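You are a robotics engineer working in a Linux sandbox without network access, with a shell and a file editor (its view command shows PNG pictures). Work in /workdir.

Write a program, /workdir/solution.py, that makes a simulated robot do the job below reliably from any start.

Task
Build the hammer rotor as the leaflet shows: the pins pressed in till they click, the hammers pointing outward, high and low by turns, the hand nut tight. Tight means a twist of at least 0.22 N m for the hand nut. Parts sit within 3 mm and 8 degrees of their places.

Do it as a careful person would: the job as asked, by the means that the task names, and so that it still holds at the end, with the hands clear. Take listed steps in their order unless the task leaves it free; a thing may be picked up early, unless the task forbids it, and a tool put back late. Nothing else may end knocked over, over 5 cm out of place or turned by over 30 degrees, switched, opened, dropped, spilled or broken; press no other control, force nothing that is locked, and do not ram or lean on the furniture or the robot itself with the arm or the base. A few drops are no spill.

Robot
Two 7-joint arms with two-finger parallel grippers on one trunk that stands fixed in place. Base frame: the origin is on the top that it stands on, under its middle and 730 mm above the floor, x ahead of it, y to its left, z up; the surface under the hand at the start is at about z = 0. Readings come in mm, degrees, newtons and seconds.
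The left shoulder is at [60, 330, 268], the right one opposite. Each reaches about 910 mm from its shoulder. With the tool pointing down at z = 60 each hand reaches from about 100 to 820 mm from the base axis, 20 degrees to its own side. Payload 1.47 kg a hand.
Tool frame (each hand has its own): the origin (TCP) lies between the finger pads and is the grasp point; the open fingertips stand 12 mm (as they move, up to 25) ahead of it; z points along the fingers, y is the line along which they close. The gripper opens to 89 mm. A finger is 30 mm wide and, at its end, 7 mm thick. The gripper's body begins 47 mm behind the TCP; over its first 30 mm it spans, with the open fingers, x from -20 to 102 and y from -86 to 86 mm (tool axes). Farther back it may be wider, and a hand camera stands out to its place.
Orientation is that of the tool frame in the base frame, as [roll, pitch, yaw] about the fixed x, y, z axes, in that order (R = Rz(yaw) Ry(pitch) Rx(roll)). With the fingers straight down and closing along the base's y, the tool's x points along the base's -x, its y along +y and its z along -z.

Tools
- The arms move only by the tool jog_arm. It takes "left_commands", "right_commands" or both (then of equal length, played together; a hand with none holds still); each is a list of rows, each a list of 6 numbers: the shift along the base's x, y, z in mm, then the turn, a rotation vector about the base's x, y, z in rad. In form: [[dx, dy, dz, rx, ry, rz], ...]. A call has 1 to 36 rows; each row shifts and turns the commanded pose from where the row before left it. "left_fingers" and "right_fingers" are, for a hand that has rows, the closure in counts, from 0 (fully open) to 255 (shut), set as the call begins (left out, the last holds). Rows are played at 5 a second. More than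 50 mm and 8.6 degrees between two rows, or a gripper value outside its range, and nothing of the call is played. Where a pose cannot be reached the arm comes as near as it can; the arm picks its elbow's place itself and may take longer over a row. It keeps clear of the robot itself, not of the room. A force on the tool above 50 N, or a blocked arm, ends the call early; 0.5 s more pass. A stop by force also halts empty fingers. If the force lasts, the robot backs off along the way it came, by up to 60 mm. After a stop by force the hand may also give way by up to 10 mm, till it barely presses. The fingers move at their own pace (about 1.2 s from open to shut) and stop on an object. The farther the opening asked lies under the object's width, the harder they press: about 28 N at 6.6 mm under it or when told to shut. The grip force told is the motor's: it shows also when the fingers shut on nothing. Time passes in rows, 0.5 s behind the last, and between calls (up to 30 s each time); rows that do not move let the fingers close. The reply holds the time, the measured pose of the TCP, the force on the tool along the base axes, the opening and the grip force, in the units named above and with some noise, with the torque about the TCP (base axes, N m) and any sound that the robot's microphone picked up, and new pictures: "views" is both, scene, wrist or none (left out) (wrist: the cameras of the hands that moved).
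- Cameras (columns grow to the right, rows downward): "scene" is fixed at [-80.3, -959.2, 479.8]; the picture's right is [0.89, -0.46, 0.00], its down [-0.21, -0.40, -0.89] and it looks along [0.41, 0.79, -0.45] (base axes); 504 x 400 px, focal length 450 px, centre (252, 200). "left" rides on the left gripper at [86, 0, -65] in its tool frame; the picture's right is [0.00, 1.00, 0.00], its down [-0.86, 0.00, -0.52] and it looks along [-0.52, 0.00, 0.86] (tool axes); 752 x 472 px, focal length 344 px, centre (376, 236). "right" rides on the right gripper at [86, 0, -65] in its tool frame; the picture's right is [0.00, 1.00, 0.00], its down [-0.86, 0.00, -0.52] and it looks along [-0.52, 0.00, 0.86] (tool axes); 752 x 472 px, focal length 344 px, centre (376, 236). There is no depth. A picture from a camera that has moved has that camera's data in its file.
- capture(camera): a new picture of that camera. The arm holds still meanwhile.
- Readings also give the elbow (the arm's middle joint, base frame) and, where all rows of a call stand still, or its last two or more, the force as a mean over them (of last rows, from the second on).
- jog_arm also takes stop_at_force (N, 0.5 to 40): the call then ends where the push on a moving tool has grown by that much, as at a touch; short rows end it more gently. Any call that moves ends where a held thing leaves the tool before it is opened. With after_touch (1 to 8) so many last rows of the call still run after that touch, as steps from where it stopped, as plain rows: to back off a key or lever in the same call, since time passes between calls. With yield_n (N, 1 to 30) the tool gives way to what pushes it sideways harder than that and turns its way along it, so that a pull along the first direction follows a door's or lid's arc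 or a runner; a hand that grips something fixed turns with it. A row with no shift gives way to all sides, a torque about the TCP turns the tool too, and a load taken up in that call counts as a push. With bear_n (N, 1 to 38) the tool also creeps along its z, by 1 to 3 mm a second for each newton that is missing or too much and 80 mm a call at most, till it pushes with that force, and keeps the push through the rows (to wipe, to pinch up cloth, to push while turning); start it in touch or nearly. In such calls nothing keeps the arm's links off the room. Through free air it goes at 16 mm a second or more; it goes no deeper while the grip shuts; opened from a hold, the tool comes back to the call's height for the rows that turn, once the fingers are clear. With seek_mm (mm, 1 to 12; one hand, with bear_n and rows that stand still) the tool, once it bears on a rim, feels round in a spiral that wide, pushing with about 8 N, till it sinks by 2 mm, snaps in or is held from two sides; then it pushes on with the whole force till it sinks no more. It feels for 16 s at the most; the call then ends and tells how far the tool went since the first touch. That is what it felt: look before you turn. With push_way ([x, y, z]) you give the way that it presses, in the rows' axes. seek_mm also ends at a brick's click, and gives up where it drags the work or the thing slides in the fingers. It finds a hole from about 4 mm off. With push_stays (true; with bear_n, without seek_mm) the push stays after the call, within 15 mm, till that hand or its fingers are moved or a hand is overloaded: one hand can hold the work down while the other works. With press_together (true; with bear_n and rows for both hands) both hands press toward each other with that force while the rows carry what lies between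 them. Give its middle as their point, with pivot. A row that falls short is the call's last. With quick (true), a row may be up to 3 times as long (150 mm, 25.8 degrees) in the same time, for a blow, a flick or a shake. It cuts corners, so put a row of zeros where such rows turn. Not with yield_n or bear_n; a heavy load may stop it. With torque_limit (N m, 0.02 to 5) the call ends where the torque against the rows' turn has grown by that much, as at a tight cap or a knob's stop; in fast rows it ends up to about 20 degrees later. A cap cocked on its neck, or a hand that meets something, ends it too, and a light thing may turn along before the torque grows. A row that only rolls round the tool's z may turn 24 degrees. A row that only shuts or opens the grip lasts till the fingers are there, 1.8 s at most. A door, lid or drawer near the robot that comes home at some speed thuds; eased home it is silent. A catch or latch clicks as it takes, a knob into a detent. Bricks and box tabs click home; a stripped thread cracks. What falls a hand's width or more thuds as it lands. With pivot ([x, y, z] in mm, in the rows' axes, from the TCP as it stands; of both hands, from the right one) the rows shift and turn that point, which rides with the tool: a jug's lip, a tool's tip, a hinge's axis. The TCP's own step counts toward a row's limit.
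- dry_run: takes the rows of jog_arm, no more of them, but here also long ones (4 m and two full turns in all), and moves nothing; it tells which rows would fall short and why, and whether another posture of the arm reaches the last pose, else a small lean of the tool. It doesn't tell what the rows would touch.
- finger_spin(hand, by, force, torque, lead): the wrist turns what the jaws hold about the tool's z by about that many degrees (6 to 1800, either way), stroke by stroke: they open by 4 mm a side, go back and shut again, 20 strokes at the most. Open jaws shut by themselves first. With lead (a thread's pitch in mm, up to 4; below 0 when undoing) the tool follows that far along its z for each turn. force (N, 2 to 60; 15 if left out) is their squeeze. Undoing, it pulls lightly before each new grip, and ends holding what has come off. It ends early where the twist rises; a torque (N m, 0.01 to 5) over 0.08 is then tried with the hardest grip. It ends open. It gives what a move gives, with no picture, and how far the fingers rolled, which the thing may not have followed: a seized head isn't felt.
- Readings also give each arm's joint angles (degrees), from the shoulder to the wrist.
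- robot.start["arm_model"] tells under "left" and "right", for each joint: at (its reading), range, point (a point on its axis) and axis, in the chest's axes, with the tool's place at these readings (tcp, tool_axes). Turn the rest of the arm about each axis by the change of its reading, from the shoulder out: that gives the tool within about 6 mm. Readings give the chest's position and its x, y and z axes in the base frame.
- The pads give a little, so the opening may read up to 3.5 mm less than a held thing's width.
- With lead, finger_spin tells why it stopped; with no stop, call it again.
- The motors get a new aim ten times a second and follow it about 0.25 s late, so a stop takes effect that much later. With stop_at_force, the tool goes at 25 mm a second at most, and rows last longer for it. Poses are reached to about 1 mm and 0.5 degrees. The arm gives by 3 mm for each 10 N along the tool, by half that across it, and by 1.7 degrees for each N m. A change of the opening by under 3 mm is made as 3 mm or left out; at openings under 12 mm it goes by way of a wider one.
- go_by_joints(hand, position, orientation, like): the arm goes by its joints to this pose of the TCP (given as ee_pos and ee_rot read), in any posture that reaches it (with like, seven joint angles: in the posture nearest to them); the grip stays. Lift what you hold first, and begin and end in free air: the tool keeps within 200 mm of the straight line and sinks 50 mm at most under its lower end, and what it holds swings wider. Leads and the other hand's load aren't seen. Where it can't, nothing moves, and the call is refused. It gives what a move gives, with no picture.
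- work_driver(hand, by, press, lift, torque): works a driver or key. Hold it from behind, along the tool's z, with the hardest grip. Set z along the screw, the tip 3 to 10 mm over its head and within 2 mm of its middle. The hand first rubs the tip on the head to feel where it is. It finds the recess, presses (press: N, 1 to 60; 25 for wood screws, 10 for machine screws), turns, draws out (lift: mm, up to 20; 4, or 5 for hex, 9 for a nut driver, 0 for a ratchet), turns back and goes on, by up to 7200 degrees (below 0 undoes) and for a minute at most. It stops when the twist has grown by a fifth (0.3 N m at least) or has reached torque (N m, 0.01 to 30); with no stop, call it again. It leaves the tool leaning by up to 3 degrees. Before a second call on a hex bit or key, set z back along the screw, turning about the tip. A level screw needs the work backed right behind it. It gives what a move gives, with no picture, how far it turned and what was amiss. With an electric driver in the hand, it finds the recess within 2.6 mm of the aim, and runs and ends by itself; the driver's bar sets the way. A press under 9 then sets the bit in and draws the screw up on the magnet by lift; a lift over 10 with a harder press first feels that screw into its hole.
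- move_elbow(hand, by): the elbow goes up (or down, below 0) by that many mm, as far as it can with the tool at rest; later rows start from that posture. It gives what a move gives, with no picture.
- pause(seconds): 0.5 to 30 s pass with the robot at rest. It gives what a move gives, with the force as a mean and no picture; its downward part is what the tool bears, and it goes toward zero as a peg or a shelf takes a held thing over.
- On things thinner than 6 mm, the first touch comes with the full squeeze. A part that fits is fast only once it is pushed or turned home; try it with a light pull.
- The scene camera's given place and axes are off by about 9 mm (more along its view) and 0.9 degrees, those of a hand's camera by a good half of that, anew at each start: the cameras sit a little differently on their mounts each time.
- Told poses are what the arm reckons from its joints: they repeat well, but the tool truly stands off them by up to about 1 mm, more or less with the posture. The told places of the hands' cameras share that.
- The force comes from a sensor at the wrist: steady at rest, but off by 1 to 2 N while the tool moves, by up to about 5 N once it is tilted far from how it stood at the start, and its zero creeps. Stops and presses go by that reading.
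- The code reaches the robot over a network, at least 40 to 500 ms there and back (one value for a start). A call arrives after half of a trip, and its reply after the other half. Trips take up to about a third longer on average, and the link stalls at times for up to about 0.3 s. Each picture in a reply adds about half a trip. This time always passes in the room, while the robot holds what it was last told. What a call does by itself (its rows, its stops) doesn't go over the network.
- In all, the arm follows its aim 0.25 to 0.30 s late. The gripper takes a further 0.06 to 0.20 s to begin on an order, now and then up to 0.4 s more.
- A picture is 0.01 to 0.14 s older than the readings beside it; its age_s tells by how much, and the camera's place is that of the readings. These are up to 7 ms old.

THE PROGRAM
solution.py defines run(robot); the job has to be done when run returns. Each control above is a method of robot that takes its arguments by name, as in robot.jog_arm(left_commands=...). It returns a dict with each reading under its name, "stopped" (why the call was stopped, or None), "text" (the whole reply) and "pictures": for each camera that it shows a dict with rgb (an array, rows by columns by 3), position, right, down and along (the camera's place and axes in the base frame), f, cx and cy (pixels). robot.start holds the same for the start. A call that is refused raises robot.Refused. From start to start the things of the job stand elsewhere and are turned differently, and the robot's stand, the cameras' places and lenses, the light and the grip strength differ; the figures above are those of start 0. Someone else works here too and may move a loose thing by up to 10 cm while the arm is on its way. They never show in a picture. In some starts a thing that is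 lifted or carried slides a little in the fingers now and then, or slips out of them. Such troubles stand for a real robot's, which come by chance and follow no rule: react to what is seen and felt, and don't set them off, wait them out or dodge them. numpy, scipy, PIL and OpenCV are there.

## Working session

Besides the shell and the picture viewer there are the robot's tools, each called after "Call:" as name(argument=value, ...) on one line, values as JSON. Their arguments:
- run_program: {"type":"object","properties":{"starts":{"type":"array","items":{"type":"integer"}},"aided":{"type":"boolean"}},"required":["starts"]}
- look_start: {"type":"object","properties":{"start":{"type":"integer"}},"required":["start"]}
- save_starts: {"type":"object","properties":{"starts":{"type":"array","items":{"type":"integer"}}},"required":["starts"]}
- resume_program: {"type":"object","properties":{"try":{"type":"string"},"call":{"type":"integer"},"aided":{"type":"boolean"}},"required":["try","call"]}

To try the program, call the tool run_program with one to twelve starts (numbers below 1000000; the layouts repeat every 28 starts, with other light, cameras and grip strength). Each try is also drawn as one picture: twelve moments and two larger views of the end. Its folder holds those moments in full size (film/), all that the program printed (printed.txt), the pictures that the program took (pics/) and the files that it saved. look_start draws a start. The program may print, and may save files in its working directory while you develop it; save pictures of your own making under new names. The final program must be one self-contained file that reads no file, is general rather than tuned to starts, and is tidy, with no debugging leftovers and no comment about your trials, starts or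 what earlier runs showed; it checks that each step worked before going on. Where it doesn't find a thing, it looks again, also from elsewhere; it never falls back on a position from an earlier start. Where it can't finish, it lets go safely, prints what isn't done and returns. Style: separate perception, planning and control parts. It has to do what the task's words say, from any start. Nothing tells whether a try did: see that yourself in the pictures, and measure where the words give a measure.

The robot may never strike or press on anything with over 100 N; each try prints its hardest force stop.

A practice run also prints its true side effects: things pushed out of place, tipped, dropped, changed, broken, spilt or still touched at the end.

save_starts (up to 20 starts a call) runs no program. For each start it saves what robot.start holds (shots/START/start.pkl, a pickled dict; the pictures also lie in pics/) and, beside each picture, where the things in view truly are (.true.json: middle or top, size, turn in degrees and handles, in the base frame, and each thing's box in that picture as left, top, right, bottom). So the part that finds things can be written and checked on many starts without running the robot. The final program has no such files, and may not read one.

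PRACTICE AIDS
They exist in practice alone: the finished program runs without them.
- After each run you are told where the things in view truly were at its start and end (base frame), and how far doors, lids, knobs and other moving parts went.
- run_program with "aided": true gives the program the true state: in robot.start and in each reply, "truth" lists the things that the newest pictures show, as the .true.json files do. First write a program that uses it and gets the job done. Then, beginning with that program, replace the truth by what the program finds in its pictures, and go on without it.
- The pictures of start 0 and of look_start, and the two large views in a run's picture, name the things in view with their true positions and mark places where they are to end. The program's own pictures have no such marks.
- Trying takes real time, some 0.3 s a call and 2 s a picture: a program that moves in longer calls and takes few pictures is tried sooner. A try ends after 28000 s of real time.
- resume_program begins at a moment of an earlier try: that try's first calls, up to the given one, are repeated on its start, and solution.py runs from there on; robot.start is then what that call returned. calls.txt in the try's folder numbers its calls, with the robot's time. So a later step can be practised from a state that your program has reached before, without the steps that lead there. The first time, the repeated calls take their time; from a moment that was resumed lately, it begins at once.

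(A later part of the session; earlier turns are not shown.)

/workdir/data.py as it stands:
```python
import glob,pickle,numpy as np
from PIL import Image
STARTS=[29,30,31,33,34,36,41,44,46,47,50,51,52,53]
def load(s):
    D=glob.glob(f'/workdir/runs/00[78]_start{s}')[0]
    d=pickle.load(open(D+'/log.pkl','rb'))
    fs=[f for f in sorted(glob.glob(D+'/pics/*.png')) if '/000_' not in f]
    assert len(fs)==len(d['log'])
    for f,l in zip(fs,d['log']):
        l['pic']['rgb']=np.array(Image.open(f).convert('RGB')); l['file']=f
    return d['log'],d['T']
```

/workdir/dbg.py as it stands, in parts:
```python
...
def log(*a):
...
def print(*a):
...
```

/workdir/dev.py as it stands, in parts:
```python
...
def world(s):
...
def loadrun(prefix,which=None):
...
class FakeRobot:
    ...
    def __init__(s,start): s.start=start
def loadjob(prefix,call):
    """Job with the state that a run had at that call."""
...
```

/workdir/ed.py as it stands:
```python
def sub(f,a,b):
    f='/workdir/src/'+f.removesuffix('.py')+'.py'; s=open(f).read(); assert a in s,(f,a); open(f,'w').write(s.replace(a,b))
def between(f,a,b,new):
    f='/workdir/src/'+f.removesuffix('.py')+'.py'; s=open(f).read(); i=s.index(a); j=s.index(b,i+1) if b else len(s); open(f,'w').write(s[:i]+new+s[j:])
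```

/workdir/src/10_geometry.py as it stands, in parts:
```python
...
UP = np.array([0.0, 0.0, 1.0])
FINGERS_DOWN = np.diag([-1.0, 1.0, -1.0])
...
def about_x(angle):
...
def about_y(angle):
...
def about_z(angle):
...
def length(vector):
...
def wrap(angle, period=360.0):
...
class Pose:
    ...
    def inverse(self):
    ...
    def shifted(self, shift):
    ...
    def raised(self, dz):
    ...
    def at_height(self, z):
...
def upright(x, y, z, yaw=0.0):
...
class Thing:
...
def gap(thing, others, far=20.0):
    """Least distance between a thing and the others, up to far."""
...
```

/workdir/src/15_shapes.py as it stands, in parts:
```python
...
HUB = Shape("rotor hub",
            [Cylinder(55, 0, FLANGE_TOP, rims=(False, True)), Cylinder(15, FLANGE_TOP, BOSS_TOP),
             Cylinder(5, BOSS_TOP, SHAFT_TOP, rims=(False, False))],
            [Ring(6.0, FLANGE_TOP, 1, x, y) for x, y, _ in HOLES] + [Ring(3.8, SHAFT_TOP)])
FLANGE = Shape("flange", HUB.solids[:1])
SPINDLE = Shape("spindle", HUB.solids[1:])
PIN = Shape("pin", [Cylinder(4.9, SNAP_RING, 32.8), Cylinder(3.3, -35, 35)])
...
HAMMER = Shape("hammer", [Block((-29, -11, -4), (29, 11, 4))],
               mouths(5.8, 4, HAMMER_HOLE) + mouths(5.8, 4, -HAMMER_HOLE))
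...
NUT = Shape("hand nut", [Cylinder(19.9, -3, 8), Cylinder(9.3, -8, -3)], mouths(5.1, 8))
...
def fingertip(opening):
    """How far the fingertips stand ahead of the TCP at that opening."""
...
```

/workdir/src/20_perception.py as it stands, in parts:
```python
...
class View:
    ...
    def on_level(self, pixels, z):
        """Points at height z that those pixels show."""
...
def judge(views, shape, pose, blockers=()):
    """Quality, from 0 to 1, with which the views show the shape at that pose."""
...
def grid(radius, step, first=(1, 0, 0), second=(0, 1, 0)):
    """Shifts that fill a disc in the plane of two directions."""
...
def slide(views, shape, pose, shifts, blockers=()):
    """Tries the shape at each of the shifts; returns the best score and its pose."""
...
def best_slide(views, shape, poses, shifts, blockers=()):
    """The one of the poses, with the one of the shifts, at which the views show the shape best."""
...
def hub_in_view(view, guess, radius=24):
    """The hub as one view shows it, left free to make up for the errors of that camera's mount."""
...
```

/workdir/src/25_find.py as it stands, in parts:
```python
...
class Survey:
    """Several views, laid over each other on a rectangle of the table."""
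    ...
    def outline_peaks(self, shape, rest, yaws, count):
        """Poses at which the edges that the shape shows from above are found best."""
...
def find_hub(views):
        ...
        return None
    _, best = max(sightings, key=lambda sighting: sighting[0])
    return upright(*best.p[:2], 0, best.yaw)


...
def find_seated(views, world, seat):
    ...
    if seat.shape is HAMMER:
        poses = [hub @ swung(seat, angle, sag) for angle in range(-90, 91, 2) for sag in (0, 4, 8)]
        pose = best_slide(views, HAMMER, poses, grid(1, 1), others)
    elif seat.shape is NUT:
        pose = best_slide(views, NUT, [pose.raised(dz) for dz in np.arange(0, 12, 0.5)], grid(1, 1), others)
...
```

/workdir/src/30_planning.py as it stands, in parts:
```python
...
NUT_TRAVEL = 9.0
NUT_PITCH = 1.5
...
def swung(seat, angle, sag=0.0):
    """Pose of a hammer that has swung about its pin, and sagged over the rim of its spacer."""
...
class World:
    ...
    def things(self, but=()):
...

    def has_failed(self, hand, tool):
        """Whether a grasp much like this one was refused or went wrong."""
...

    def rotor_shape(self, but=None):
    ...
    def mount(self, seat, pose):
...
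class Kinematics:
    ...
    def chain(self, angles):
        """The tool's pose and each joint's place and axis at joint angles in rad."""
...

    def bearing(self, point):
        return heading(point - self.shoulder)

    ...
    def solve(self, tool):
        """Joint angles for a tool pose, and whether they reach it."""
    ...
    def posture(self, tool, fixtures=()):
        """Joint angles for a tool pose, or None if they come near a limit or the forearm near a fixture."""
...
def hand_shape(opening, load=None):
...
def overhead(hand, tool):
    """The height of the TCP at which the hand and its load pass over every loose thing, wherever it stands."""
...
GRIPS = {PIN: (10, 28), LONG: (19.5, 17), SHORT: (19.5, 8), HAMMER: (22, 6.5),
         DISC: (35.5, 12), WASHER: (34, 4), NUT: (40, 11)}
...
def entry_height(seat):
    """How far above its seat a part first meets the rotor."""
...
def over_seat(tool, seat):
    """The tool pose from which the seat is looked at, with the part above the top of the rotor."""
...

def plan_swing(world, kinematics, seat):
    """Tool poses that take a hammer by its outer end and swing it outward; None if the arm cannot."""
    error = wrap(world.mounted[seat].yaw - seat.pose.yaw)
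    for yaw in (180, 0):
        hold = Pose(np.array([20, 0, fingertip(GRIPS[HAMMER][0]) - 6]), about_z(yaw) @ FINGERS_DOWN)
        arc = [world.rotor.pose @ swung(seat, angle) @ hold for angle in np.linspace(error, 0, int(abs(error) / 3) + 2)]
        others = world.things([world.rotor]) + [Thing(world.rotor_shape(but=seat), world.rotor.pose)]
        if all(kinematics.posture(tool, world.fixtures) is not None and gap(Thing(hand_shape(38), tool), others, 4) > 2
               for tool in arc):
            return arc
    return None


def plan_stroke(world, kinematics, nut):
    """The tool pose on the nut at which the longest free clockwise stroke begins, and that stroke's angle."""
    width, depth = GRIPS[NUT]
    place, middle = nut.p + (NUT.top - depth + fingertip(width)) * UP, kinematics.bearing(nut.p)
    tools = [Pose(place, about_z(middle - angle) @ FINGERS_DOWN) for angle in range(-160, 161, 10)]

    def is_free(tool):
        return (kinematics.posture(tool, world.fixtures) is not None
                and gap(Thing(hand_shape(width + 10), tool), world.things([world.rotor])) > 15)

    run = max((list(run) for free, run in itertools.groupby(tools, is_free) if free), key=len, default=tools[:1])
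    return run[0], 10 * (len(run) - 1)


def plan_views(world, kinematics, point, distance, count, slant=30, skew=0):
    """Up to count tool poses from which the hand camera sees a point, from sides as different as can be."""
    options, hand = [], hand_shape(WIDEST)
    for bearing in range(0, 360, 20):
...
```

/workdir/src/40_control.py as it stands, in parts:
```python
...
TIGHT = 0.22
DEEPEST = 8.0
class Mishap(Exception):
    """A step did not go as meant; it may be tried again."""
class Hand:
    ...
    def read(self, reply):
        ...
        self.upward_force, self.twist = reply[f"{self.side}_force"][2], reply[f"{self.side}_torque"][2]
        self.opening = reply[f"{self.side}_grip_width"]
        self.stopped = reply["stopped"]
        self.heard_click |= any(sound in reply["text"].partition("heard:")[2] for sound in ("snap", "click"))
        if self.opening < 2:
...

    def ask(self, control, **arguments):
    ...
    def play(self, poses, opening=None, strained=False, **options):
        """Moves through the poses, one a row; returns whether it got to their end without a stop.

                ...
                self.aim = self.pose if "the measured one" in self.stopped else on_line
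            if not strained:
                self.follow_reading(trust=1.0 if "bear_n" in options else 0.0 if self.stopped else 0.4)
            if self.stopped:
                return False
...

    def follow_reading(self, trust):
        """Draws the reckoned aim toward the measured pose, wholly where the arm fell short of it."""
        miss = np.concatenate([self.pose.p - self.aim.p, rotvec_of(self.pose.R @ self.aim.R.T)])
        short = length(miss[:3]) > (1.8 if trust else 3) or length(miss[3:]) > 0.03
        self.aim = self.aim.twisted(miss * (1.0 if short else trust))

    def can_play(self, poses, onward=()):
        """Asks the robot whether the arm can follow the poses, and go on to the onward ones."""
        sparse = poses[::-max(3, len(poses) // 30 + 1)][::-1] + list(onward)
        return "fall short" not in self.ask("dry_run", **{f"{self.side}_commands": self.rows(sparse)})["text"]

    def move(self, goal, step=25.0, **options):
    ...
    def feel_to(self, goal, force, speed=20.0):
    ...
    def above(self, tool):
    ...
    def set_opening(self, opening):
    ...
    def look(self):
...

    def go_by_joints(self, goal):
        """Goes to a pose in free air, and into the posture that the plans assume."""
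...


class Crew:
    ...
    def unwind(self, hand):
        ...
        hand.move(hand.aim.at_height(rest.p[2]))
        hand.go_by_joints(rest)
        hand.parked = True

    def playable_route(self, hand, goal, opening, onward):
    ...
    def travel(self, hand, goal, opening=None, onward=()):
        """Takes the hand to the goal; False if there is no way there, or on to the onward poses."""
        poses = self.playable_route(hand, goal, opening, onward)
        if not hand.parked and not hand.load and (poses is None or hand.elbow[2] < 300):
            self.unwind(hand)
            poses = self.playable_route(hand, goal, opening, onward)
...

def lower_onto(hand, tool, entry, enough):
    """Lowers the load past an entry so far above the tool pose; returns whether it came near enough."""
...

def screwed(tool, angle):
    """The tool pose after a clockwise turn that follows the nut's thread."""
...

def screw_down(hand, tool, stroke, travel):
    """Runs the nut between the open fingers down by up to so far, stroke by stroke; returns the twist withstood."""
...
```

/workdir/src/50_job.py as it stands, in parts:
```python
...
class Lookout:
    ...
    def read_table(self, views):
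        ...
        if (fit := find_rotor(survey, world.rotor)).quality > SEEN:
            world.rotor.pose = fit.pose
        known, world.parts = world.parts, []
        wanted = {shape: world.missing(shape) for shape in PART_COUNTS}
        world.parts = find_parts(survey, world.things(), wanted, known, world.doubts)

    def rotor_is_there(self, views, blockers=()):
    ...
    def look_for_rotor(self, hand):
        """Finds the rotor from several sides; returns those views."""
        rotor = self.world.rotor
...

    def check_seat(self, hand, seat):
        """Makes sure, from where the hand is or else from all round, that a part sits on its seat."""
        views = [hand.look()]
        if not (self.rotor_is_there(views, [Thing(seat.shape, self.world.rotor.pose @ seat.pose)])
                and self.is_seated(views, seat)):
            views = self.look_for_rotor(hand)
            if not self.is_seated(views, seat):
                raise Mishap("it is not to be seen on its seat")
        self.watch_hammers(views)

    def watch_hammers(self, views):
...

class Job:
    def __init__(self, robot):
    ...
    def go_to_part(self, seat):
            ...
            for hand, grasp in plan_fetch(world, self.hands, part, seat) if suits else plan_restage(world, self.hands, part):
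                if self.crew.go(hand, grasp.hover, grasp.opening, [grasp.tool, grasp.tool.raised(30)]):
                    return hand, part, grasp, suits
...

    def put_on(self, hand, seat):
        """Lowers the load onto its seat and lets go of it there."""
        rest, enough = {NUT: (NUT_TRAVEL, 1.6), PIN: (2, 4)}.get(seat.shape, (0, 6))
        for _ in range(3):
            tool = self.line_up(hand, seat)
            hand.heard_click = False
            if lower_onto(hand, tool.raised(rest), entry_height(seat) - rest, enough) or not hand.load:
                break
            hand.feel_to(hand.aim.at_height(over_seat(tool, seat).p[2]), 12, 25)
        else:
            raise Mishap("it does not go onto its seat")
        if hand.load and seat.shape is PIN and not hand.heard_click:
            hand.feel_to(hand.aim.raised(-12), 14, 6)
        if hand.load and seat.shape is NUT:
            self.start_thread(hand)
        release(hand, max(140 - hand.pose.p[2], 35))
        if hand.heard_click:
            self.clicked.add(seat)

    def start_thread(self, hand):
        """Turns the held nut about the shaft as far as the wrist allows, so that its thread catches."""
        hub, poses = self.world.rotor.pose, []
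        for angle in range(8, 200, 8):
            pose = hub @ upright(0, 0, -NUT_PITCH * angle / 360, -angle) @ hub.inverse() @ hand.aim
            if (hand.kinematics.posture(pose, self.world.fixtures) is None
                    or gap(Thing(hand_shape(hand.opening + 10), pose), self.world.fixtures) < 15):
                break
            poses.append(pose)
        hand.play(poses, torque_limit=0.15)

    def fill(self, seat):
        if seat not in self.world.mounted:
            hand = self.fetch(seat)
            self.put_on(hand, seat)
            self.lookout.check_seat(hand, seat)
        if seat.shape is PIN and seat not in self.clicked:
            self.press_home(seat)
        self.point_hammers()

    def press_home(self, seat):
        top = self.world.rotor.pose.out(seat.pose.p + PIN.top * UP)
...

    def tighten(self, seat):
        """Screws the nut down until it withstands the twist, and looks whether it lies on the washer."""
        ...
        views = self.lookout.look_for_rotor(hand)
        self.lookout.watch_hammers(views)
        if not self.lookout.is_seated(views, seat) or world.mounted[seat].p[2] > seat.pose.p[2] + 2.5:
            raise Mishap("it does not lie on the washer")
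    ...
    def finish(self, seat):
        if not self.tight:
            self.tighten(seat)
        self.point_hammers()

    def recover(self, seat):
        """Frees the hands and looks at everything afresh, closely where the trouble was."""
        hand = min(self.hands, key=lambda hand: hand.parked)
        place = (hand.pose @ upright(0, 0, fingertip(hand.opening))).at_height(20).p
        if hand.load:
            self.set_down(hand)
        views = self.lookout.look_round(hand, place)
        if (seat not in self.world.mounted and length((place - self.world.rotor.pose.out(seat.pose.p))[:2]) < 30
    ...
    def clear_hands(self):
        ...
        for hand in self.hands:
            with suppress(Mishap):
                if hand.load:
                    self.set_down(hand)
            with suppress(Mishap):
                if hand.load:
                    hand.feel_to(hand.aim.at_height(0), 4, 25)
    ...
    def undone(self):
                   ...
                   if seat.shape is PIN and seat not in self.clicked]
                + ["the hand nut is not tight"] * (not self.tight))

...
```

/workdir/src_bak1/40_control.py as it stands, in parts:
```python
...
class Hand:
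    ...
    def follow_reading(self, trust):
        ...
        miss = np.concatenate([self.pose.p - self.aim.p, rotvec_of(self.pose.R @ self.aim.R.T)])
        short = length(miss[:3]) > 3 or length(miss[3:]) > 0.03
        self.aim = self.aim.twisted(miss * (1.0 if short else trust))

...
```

```bash
cd /workdir && ./lg 022 | cut -c1-260
```

```text
start [ 395.  -164.    77.5]
147 t326 {left 4} [394.8 -163.0 77.8] [179.9 -0.3 -51.9] F [0.4 -4.2 -0.8] T [-0.08 -0.06 0.01] w 9.6 23.0 ez471  | 
148 t327 {left 4} [394.9 -163.0 77.8] [179.8 -0.2 -51.9] F [-0.4 -3.8 -0.7] T [-0.06 0.0 0.02] w 9.6 22.8 ez471  | 
149 t329 {left 4} [394.4 -162.4 77.9] [179.9 -0.2 -51.9] F [0.1 -4.0 -0.7] T [-0.1 -0.06 0.01] w 9.6 23.1 ez472  | 
150 t330 {left 4} [394.3 -162.4 77.9] [179.9 -0.2 -51.8] F [0.3 -3.7 -0.8] T [-0.07 -0.06 0.01] w 9.6 22.6 ez472  | 
151 t332 {left 4} [394.3 -162.9 77.9] [-179.9 0.3 -51.8] F [-1.3 1.1 0.0] T [0.08 -0.02 0.01] w 9.6 21.9 ez469  | 
152 t334 {left 4} [394.4 -162.5 78.0] [179.8 0.0 -51.9] F [-1.8 -2.2 -0.9] T [-0.12 0.05 0.01] w 9.6 23.4 ez471  | 
153 t340 {left 25 bear_n: 11 push_way: [0 0 -1]} [395.6 -164.0 77.3] [179.9 -0.2 -51.8] F [-3.6 1.3 11.3] T [0.1 0.12 0.01] w 9.6 22.6 ez469  | 
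154 t345 {left 25 bear_n: 11 push_way: [0 0 -1]} [395.6 -163.9 77.2] [179.9 -0.3 -51.8] F [-3.9 1.3 11.7] T [0.07 0.07 0.01] w 9.6 23.1 ez469  | 
155 t351 {left 25 bear_n: 11 push_way: [0 0 -1]} [395.6 -163.9 77.1] [179.9 -0.3 -51.8] F [-3.3 0.2 9.9] T [0.07 0.06 0.01] w 9.6 23.5 ez469  | 
== mark 155 end wall349
maxrss 83
```

```bash
cd /workdir && cat > e22.py <<'E'
def main(job):
    hand=job.hands[1]; hand.parked=False
    a=hand.aim
    log('twist')
    hand.play([a@upright(0,0,0,t) for t in (0,0,0,0,0,5,10,15,20,15,10,5,0,-5,-10,-15,-20,-15,-10,-5,0,0,0)],strained=True,bear_n=8,push_way=[0,0,-1])
    if hand.heard_click: return
    hand.aim=a=hand.pose
    log('tilt')
    for tx,ty in ((1.5,0),(0,1.5),(-1.5,0),(0,-1.5)):
        P=Pose(np.array([0,0,60.]),np.eye(3))
        b=a@P@Pose(np.zeros(3),about_x(tx)@about_y(ty))@P.inverse()
        hand.play([b]*6,strained=True,bear_n=8,push_way=[0,0,-1])
        if hand.heard_click: return
    hand.play([a]*3,strained=True,bear_n=8,push_way=[0,0,-1])
    log('seek')
    hand.play([a]*2,bear_n=12,seek_mm=2,push_way=[0,0,-1])
E
python3 mk.py e22.py 021_start122 146
```

```text
state 142 view
```

Call:
resume_program(try="021_start122", call=146)

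```text
start 122: the program ran to its end; ended at 333 s after 3 calls; force stops 0; side effects: rotor pin0 is still touched; picture: runs/023_start122/film.png
truly, at the start (base frame, mm): rotor hub middle [378.0, -123.0, 53.0], turned -67.0 degrees; short spacer middle [217.0, 185.0, 13.0], turned 19.0 degrees; mill hammer middle [219.0, -397.0, 19.0], turned 10.0 degrees; long spacer middle [330.0, 231.0, 23.0], turned -120.0 degrees; long spacer middle [495.0, 74.0, 23.0], turned -11.0 degrees; mill hammer middle [229.0, -452.0, 19.0], turned 7.0 degrees; short spacer middle [291.0, 47.0, 13.0], turned 37.0 degrees; short spacer middle [209.0, 68.0, 10.0], turned 130.0 degrees; mill hammer middle [239.0, -507.0, 19.0], turned 9.0 degrees; long spacer middle [412.0, 247.0, 23.0], turned -164.0 degrees; long spacer middle [407.0, 185.0, 23.0], turned 67.0 degrees; mill hammer middle [249.0, -563.0, 19.0], turned 12.0 degrees; short spacer middle [277.0, 228.0, 13.0], turned 16.0 degrees; rotor disc middle [340.0, -399.0, 20.0], turned 111.0 degrees; rotor washer middle [355.0, -529.0, 17.0], turned -80.0 degrees; hammer pin middle [450.0, 234.0, 43.0], turned -90.0 degrees
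truly, at the end (base frame, mm): rotor hub middle [378.0, -123.0, 53.0], turned -67.0 degrees; short spacer middle [217.0, 185.0, 13.0], turned 19.0 degrees; mill hammer middle [219.0, -397.0, 19.0], turned 10.0 degrees; long spacer middle [330.0, 231.0, 23.0], turned -120.0 degrees; long spacer middle [495.0, 74.0, 23.0], turned -11.0 degrees; mill hammer middle [229.0, -452.0, 19.0], turned 7.0 degrees; short spacer middle [291.0, 47.0, 13.0], turned 37.0 degrees; short spacer middle [209.0, 68.0, 10.0], turned 131.0 degrees; mill hammer middle [239.0, -507.0, 19.0], turned 9.0 degrees; long spacer middle [412.0, 247.0, 23.0], turned -164.0 degrees; long spacer middle [407.0, 185.0, 23.0], turned 67.0 degrees; mill hammer middle [249.0, -563.0, 19.0], turned 12.0 degrees; short spacer middle [277.0, 228.0, 13.0], turned 16.0 degrees; rotor disc middle [340.0, -399.0, 20.0], turned 111.0 degrees; rotor washer middle [355.0, -529.0, 17.0], turned -80.0 degrees; hammer pin middle [395.0, -162.0, 42.0], turned -127.0 degrees
```

```bash
cd /workdir && ./lg 023 | cut -c1-360
```

```text
twist
147 t329 {left 23 bear_n: 8 push_way: [0 0 -1]} [394.5 -163.4 74.9] [-179.8 -0.2 -51.7] F [-1.8 0.8 7.8] T [0.02 -0.01 0.03] w 9.6 22.9 ez469  | 
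tilt
148 t331 {left 6 bear_n: 8 push_way: [0 0 -1]} [393.5 -163.9 74.8] [-178.7 -0.3 -51.7] F [-2.1 0.9 8.1] T [0.0 0.02 0.01] w 9.6 23.1 ez471  | 
149 t333 {left 6 bear_n: 8 push_way: [0 0 -1]} [393.5 -162.4 74.4] [-179.9 -1.6 -51.8] F [-2.7 0.9 7.1] T [0.08 0.05 0.02] w 9.6 23.3 ez474  | heard: snap
== mark 149 end wall22
maxrss 83
```

```bash
cd /workdir
cat > t24.py <<'E'
from dev import *
for run in sys.argv[1:]:
    R=pickle.load(open(f'runs/{run}/rec.pkl','rb'))['rec']
    ns=[r['n'] for r in R if r['tag']=='view']
    V=list(loadrun(run,ns[:16]).values())
    for v in V: v.mount.__init__()
    out=[]
    for view in V:
        middle = view.on_level(view.centre, 0)[:2]
        for spot in Survey([view], middle - 400, middle + 400).outline_peaks(FLANGE, upright(0, 0, 0), [0], 2):
            pose = best_slide([view], HUB, [spot @ upright(0, 0, 0, yaw) for yaw in range(0, 90, 3)], grid(3, 1))
            hub = hub_in_view(view, pose, 10)
            spindle = judge([view], SPINDLE, hub.pose)
            if hub.points>200 and hub.quality>.4: out.append('%d,%d,%d:%.2f/%.2f'%(*hub.pose.p,hub.quality,spindle.quality))
    print(run[-3:],' '.join(sorted(out)))
E
python3 t24.py 021_start119 021_start114 021_start118 021_start137 021_start122
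```

```text
119 298,-103,-11:0.70/0.65 299,-103,-11:0.64/0.47 299,-103,-8:0.76/0.64 299,-107,-10:0.62/0.57 300,-103,-11:0.66/0.56 304,-108,0:0.66/0.59 307,-105,-3:0.63/0.53 307,-97,-2:0.65/0.56 307,-98,2:0.75/0.47 308,-86,5:0.47/0.56 308,-98,1:0.72/0.60 397,-315,-4:0.41/0.26 399,-321,-9:0.49/0.08 406,-314,6:0.54/0.08 407,-315,0:0.57/0.18 407,-315,1:0.50/0.10 408,-316,1:0.53/0.09 408,-316,3:0.53/0.08 409,-316,2:0.74/0.66 409,-323,3:0.41/0.09
114 385,-294,7:0.58/0.18 387,-295,6:0.47/0.11 389,-292,12:0.50/0.13 391,-299,12:0.41/0.05 393,-297,16:0.50/0.07 394,-297,13:0.49/0.09 394,-299,12:0.50/0.16 395,-301,12:0.52/0.09 396,-299,12:0.51/0.09 396,-299,12:0.65/0.49 399,-126,7:0.66/0.55 399,-128,3:0.67/0.67 399,-129,3:0.67/0.67 400,-127,5:0.67/0.58 402,-123,11:0.61/0.50 403,-130,9:0.61/0.54 406,-129,11:0.66/0.48 406,-129,13:0.70/0.54 407,-129,11:0.59/0.37 407,-129,5:0.59/0.46 408,-129,10:0.66/0.70 408,-130,12:0.73/0.59
118 392,202,-11:0.70/0.63 392,208,-7:0.61/0.65 392,208,-7:0.70/0.66 392,208,-8:0.62/0.65 392,208,-8:0.71/0.65 392,208,-8:0.72/0.61 393,208,-10:0.65/0.41 393,208,-13:0.66/0.53 394,205,-13:0.71/0.62 394,207,-12:0.72/0.51 395,210,8:0.75/0.69 396,210,6:0.68/0.64 418,-43,-5:0.59/0.09 420,-41,-3:0.54/0.07 420,-44,-7:0.53/0.16 420,-45,-8:0.56/0.16 422,-42,4:0.50/0.15 422,-43,1:0.58/0.40 423,-45,-6:0.48/0.15 424,-43,3:0.51/0.12 426,-46,0:0.46/0.13 427,-46,0:0.48/0.13
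137 479,23,7:0.60/0.42 479,29,-8:0.77/0.55 479,29,-9:0.78/0.73 480,28,7:0.58/0.40 481,26,9:0.67/0.60 481,27,11:0.64/0.56 481,27,9:0.60/0.44 481,29,-10:0.76/0.76 481,29,-10:0.76/0.76 482,32,-6:0.74/0.61 675,4,11:0.49/0.17 676,6,-7:0.61/0.11 678,8,9:0.47/0.09 679,11,-7:0.59/0.12 682,5,-5:0.59/0.13
122 339,-403,-11:0.57/0.10 339,-403,-12:0.54/0.12 340,-400,-5:0.52/0.10 340,-402,-7:0.49/0.10 340,-402,-9:0.54/0.14 340,-403,-10:0.80/0.50 372,-121,-9:0.71/0.63 374,-125,4:0.72/0.74 375,-122,-9:0.72/0.66 376,-124,6:0.59/0.63 376,-124,6:0.77/0.66 376,-125,5:0.74/0.65 376,-125,6:0.74/0.63 377,-126,-10:0.76/0.59 377,-126,-13:0.76/0.61 377,-126,-14:0.68/0.54 377,-126,-15:0.69/0.64 377,-127,-11:0.67/0.50 378,-115,10:0.45/0.44 380,-126,5:0.66/0.52 389,-125,11:0.42/0.41
```

```bash
cd /workdir && python3 - <<'E'
from ed import *
# hub by vote
sub('25_find','''    _, best = max(sightings, key=lambda sighting: sighting[0])
''','''    _, best = max(sightings, key=lambda sighting: sighting[0] * sum(
        merit for merit, pose in sightings if length(pose.p - sighting[1].p) < 30))
''')
sub('25_find','''        poses = [hub @ swung(seat, angle, sag) for angle in range(-90, 91, 2) for sag in (0, 4, 8)]
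        pose = best_slide(views, HAMMER, poses, grid(1, 1), others)
''','''        tried = [(slide(views, HAMMER, hub @ swung(seat, angle, sag), grid(1, 1), others), abs(angle))
                 for angle in range(-110, 111, 2) for sag in (0, 4, 8)]
        (_, pose), _ = max(tried, key=lambda trial: trial[0][0] - min(trial[1], 30) / 400)
''')
# planning
between('30_planning','def plan_swing','def plan_stroke','''def plan_swing(world, kinematics, seat):
    """Tool poses that take a hammer by its outer end and swing it outward; None if the arm cannot."""
    error, width = wrap(world.mounted[seat].yaw - seat.pose.yaw), GRIPS[HAMMER][0]
    others = world.things([world.rotor]) + [Thing(world.rotor_shape(but=seat), world.rotor.pose)]
    for place, lean, yaw in itertools.product((22, 34), (0, 15, -15, 28, -28), (180, 0)):
        hold = Pose(np.array([place, 0, -7]), about_y(lean) @ about_z(yaw) @ FINGERS_DOWN) @ upright(0, 0, -fingertip(width))
        arc = [world.rotor.pose @ swung(seat, angle) @ hold for angle in np.linspace(error, 0, int(abs(error) / 3) + 2)]
        way = arc + [tool.raised(rise) for tool in (arc[0], arc[-1]) for rise in (20, 40, 60)]
        if all(kinematics.posture(tool, world.fixtures) is not None
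               and gap(Thing(hand_shape(width + 14), tool), others, 4) > 2 for tool in way):
            return arc
    return None


def turned(tool, centre, angle):
    """The tool pose after a turn about the upright through centre."""
    return upright(*centre, angle) @ tool.shifted(-centre)


def free_turn(world, kinematics, tool, opening, centre, most):
    """How far, up to most, the tool can turn about the upright through centre."""
    def is_free(angle):
        hand = Thing(hand_shape(opening + 10), turned(tool, centre, angle))
        return (kinematics.posture(hand.pose, world.fixtures) is not None
                and gap(hand, world.things([world.rotor])) > 12 and gap(hand, [world.rotor]) > 1.5)

    return max(itertools.takewhile(is_free, np.linspace(0, most, abs(most) // 5 + 1)), key=abs, default=0.0)


''')
sub('30_planning','kinematics.bearing(nut.p)\n','kinematics.bearing(nut.p) + 180\n')
sub('30_planning','''    def bearing(self, point):''','''    def elbow(self, tool):
        return self.chain(np.radians(self.solve(tool)[0]))[1][3]

    def bearing(self, point):''')
# control
sub('40_control','''        self.opening = reply[f"{self.side}_grip_width"]
''','''        self.opening = reply[f"{self.side}_grip_width"]
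        self.grips = self.opening > 2 and reply[f"{self.side}_finger_force"] > 5
''')
sub('40_control','''            if not strained:
                self.follow_reading(trust=1.0 if "bear_n" in options else 0.0 if self.stopped else 0.4)
''','''            if "bear_n" in options:
                self.aim = self.pose if self.stopped else self.aim.at_height(self.pose.p[2])
            elif not strained and abs(self.upward_force) < 8:
                self.follow_reading(0.0 if self.stopped else 0.4)
''')
sub('40_control','''        short = length(miss[:3]) > (1.8 if trust else 3) or length(miss[3:]) > 0.03
''','''        short = length(miss[:3]) > 3 or length(miss[3:]) > 0.03
''')
sub('40_control','poses[::-max(3, len(poses) // 30 + 1)]','poses[::-(len(poses) // (35 - len(onward)) + 1)]')
sub('40_control','''    def go_by_joints(self, goal):''','''    def raise_elbow(self):
        """Brings the elbow back up where it has drifted to a side."""
        if (drift := self.kinematics.elbow(self.pose)[2] - self.elbow[2]) > 70:
            with suppress(Mishap):
                self.read(self.ask("move_elbow", hand=self.side, by=float(drift - 10)))

    def go_by_joints(self, goal):''')
sub('40_control','''        hand.go_by_joints(rest)
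        hand.parked = True
''','''        with suppress(Mishap):
            hand.go_by_joints(rest)
            hand.parked = True
''')
sub('40_control','''        poses = self.playable_route(hand, goal, opening, onward)
        if not hand.parked and not hand.load and (poses is None or hand.elbow[2] < 300):
''','''        hand.raise_elbow()
        poses = self.playable_route(hand, goal, opening, onward)
        if poses is None and not hand.parked and not hand.load:
''')
between('40_control','def lower_onto','def screwed','''def back_off(hand):
    """Lets go of anything but a load, and lifts the hand clear of the work."""
    if hand.grips and not hand.load:
        hand.set_opening(hand.opening + 10)
    if hand.pose.p[2] < (height := overhead(hand_shape(hand.opening, hand.load), hand.pose)):
        hand.feel_to(hand.aim.at_height(height), 15, 25)


def lower_onto(hand, tool, entry, enough):
    """Lowers the load past an entry so far above the tool pose; returns whether it came near enough."""
    if hand.feel_to(tool.raised(entry + 5), 6, 25) and hand.above(tool) > entry + 8:
        return False
    for force in (7, 10):
        if hand.load and hand.above(tool) > min(enough, 2.5):
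            hand.feel_to(tool.raised(-6), force, 12)
    if hand.load and hand.above(tool) > max(enough, entry - 4):
        hand.play([hand.aim] * 2, bear_n=8, seek_mm=4, push_way=[0, 0, -1])
        if hand.load and enough < hand.above(tool) < entry:
            hand.feel_to(hand.aim.at_height(tool.p[2] - 6), 9, 12)
    return -DEEPEST < hand.above(tool) < enough


def twist_in(hand, centre, ends, forces):
    """Bears on a pin with each force until it clicks; turning it to and fro keeps it from jamming."""
    turns = [0, 0, *ends, 0]
    angles = [0, 0] + [angle for a, b in zip(turns, turns[1:]) for angle in np.linspace(a, b, int(abs(b - a) / 5) + 2)[1:]]
    for force in forces:
        if not hand.heard_click:
            hand.play([turned(hand.aim, centre, angle) for angle in angles], bear_n=force, push_way=[0, 0, -1])


''')
between('40_control','def screw_down',None,'''def screw_down(hand, stroke, travel):
    """Runs the nut between the open fingers down by up to so far, stroke by stroke; returns the twist withstood."""
    def rolls(tool, first, last):
        return [screwed(tool, angle) for angle in np.linspace(first, last, math.ceil(abs(last - first) / 22) + 1)]

    tool = hand.aim
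    end, resists, twists = tool.p[2] - travel, False, [0.0]
    while True:
        idle = hand.upward_force, hand.twist
        close_on(hand, GRIPS[NUT][0])
        if resists:
            twist = turn_tight(hand, tool, *idle)
            angle, resists = wrap(tool.yaw - hand.aim.yaw), twist > 0.5 * TIGHT
            twists += [twist] * int(resists)
        else:
            angle, wrist = stroke, hand.angles[6]
            if not hand.play(rolls(tool, 0, stroke), strained=True, torque_limit=0.5 * TIGHT):
                rolled = abs(hand.angles[6] - wrist)
                angle = rolled + wrap(tool.yaw - hand.pose.yaw - rolled)
            resists = bool(hand.stopped) or hand.twist - idle[1] > 0.5 * TIGHT
        hand.set_opening(GRIPS[NUT][0] + 10)
        tool = tool.raised(-NUT_PITCH * max(angle, 20) / 360)
        if max(twists) > 1.3 * TIGHT or len(twists) > 3 or tool.p[2] < end:
            return max(twists)
        if not hand.play([pose.at_height(tool.p[2]) for pose in rolls(tool, angle, 0)], strained=True):
            raise Mishap(f"the hand was stopped at the nut: {hand.stopped}")


''')
# job
sub('50_job','screw_down(hand, tool, stroke,','screw_down(hand, stroke,')
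between('50_job','    def check_seat','class Job','''    def check_seat(self, hand, seat):
        """Makes sure, from where the hand is or else from all round, that a part sits on its seat."""
        views = [hand.look()]
        if not (self.rotor_is_there(views, [Thing(seat.shape, self.world.rotor.pose @ seat.pose)])
                and self.is_seated(views, seat) and seat not in self.world.askew()):
            if not self.is_seated(self.look_for_rotor(hand), seat):
                raise Mishap("it is not to be seen on its seat")


''')
sub('50_job','''        """Finds the rotor from several sides; returns those views."""''','''        """Finds the rotor, and how its hammers point, from several sides; returns those views."""''')
sub('50_job','''        rotor.pose = fit.pose
        return views
''','''        rotor.pose = fit.pose
        for seat in [seat for seat in self.world.mounted if seat.shape is HAMMER]:
            self.is_seated(views, seat)
        return views
''')
sub('30_planning','''    def has_failed(self''','''    def askew(self, limit=5.0):
        """The seats of the hammers that point off outward by more than the limit."""
        return [seat for seat, pose in self.mounted.items() if seat.shape is HAMMER and abs(wrap(pose.yaw - seat.pose.yaw)) > limit]

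    def has_failed(self''')
sub('50_job','''                if self.crew.go(hand, grasp.hover, grasp.opening, [grasp.tool, grasp.tool.raised(30)]):''','''                if self.crew.go(hand, grasp.hover, grasp.opening, [grasp.tool.raised(rise) for rise in (0, 30, 80, 130)]):''')
between('50_job','    def put_on','    def tighten','''    def put_on(self, hand, seat):
        """Lowers the load onto its seat and lets go of it there."""
        rest, enough = {NUT: (NUT_TRAVEL, 1.6), PIN: (4, 3)}.get(seat.shape, (0, 6))
        for _ in range(3):
            tool = self.line_up(hand, seat)
            hand.heard_click = False
            if lower_onto(hand, tool.raised(rest), entry_height(seat) - rest, enough) or not hand.load:
                break
            hand.feel_to(hand.aim.at_height(over_seat(tool, seat).p[2]), 12, 25)
        else:
            raise Mishap("it does not go onto its seat")
        if hand.load and seat.shape is PIN:
            self.press_pin(hand, seat, (9, 12, 15))
        if hand.load and seat.shape is NUT:
            self.start_thread(hand)
        release(hand, max(140 - hand.pose.p[2], 35))

    def press_pin(self, hand, seat, forces):
        """Presses on the pin that the hand holds or touches, until it clicks."""
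        centre = hand.held()[0].pose.p if hand.load else hand.aim.p
        ends = [free_turn(self.world, hand.kinematics, hand.aim.raised(3), hand.opening, centre, most) for most in (20, -20)]
        twist_in(hand, centre, ends, forces)
        if hand.heard_click:
            self.clicked.add(seat)

    def start_thread(self, hand):
        """Turns the held nut about the shaft as far as the wrist allows, so that its thread catches."""
        centre = self.world.rotor.pose.p
        end = free_turn(self.world, hand.kinematics, hand.aim, hand.opening, centre, -200)
        hand.play([turned(hand.aim, centre, angle).raised(NUT_PITCH * angle / 360)
                   for angle in np.linspace(0, end, int(-end / 8) + 2)], torque_limit=0.15)

    def fill(self, seat):
        if seat not in self.world.mounted:
            hand = self.fetch(seat)
            self.put_on(hand, seat)
            self.lookout.check_seat(hand, seat)
        if seat.shape is PIN and seat not in self.clicked:
            self.press_home(seat)
        if seat.shape is HAMMER:
            self.point_hammers()

    def press_home(self, seat):
        """Presses with the shut fingertips on a pin that stands in its hole but has not clicked."""
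        top = self.world.rotor.pose.out(seat.pose.p + PIN.top * UP)
        for hand, turned_by in itertools.product(self.crew.nearest_first(top), (0, 60, -60, 120, -120)):
            tool = Pose(top + fingertip(0) * UP, about_z(hand.kinematics.bearing(top) + 180 + turned_by) @ FINGERS_DOWN)
            if gap(Thing(hand_shape(0), tool), self.world.fixtures) > 15 and self.crew.go(hand, tool.raised(50), 0, [tool]):
                before, hand.heard_click = self.world.rotor.pose, False
                if not self.lookout.rotor_is_there([hand.look()]):
                    raise Mishap("the rotor is not where it was")
                tool = self.world.rotor.pose @ before.inverse() @ tool
                if hand.feel_to(tool.raised(-5), 6) and hand.above(tool) > -2:
                    self.press_pin(hand, seat, (18, 28, 36))
                hand.move(tool.raised(50))
                break
        if seat not in self.clicked:
            raise Mishap("it does not click home")

    def point_hammers(self):
        """Swings each hammer that has turned on its pin outward again."""
        for _ in range(8):
            if not any(map(self.swing_hammer, self.world.askew())):
                break

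    def swing_hammer(self, seat):
        """Guides a hammer outward between the fingers, and looks at the outcome; False if no hand gets there."""
        width = GRIPS[HAMMER][0]
        for hand in self.crew.nearest_first(self.world.rotor.pose.p):
            arc = plan_swing(self.world, hand.kinematics, seat)
            if arc and self.crew.go(hand, arc[0].at_height(150), width + 14, [arc[0], arc[-1]]):
                if not hand.feel_to(arc[0], 5, 25):
                    hand.set_opening(width + 2)
                    hand.play(arc[1:], stop_at_force=8)
                    hand.set_opening(width + 14)
                hand.move(hand.aim.at_height(150))
                self.lookout.look_for_rotor(hand)
                return True
        return False

''')
sub('50_job','''        self.lookout.watch_hammers(views)
''','')
sub('50_job','''            self.tighten(seat)
        self.point_hammers()
''','''            self.tighten(seat)
        else:
            self.lookout.look_for_rotor(self.crew.nearest_first(self.world.rotor.pose.p)[0])
        self.point_hammers()
        if self.world.askew(7.5):
            raise Mishap("a hammer does not point outward")
''')
sub('50_job','''        if hand.load:
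            self.set_down(hand)
        views = self.lookout.look_round''','''        back_off(hand)
        if hand.load:
            self.set_down(hand)
        views = self.lookout.look_round''')
sub('50_job','''            with suppress(Mishap):
                if hand.load:
                    self.set_down(hand)
''','''            with suppress(Mishap):
                back_off(hand)
                if hand.load:
                    self.set_down(hand)
''')
sub('50_job','''                + ["the hand nut is not tight"]''','''                + [f"{seat.label} does not point outward" for seat in self.world.askew(7.5)]
                + ["the hand nut is not tight"]''')
E
cat > full2.py <<'E'
def main(job):
    try:
        job.build(); print('built')
        w=job.world; rng=np.random.default_rng(int(abs(w.rotor.pose.p[0])*100))
        for seat in rng.permutation([s for s in w.mounted if s.shape is HAMMER])[:2]:
            w.mount(seat,swung(seat,rng.choice([-1,1])*rng.uniform(10,45)))
            for hand in job.crew.nearest_first(w.rotor.pose.p):
                arc=plan_swing(w,hand.kinematics,seat)
                if arc and job.crew.go(hand,arc[-1].at_height(150),36,[arc[-1],arc[0]]):
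                    hand.feel_to(arc[-1],5,25); hand.set_opening(24); hand.play(arc[::-1]); hand.set_opening(36); hand.move(hand.aim.at_height(150)); log('## pushed',seat.label); break
            else: log('## no swing',seat.label)
        for s in [s for s in w.mounted if s.shape is HAMMER]: w.mount(s,s.pose)
        job.persist('again',job.finish,job.seats[-1])
    except Mishap as m:
        print(m, job.undone()[:2])
    job.clear_hands()
E
cat > t25.py <<'E'
from dev import *
for run in sys.argv[1:]:
    job=loadjob(run,5000); w=job.world; out=[]
    for seat in [s for s in w.mounted if s.shape is HAMMER]:
        o=''
        for a in (-90,-60,-30,-10,10,30,60,90):
            w.mount(seat,swung(seat,a)); o+=''.join(h.side[0] for h in job.hands if plan_swing(w,h.kinematics,seat))[:1] or '-'
        w.mount(seat,seat.pose); out.append(o)
    print(run,out,[plan_stroke(w,h.kinematics,w.rotor.pose@job.seats[-1].pose)[1] for h in job.hands])
E
python3 t25.py 021_start131 021_start116 021_start118 021_start137 021_start117
```

```text
021_start131 ['-rrrrrl-', '-rrrrrr-', 'rrrrrrr-', '-rrrrrrr'] [320, 320]
021_start116 ['-rrrrrr-', '-lrrrrr-', '-rrrrrl-', '-rrrrrr-'] [320, 320]
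021_start118 ['-rrrrrr-', '-rrrrrr-', '-lrrrrl-', '-rrrrrr-'] [320, 320]
021_start137 ['-rrrrrl-', '-rrrrrr-', '-rrrrrr-', '-rrrrrr-'] [320, 320]
021_start117 ['--rrrrr-', '-rrrrrr-', '-lrrrl--', '-rrrrrr-'] [320, 0]
```

```bash
cd /workdir && python3 - <<'E'
from ed import *
sub('50_job','PIN: (4, 3)','PIN: (4, 4)')
E
python3 mk.py full2.py && python3 -m pyflakes solution.py 2>&1 | head
```

```text
python3.13: No module named pyflakes
```

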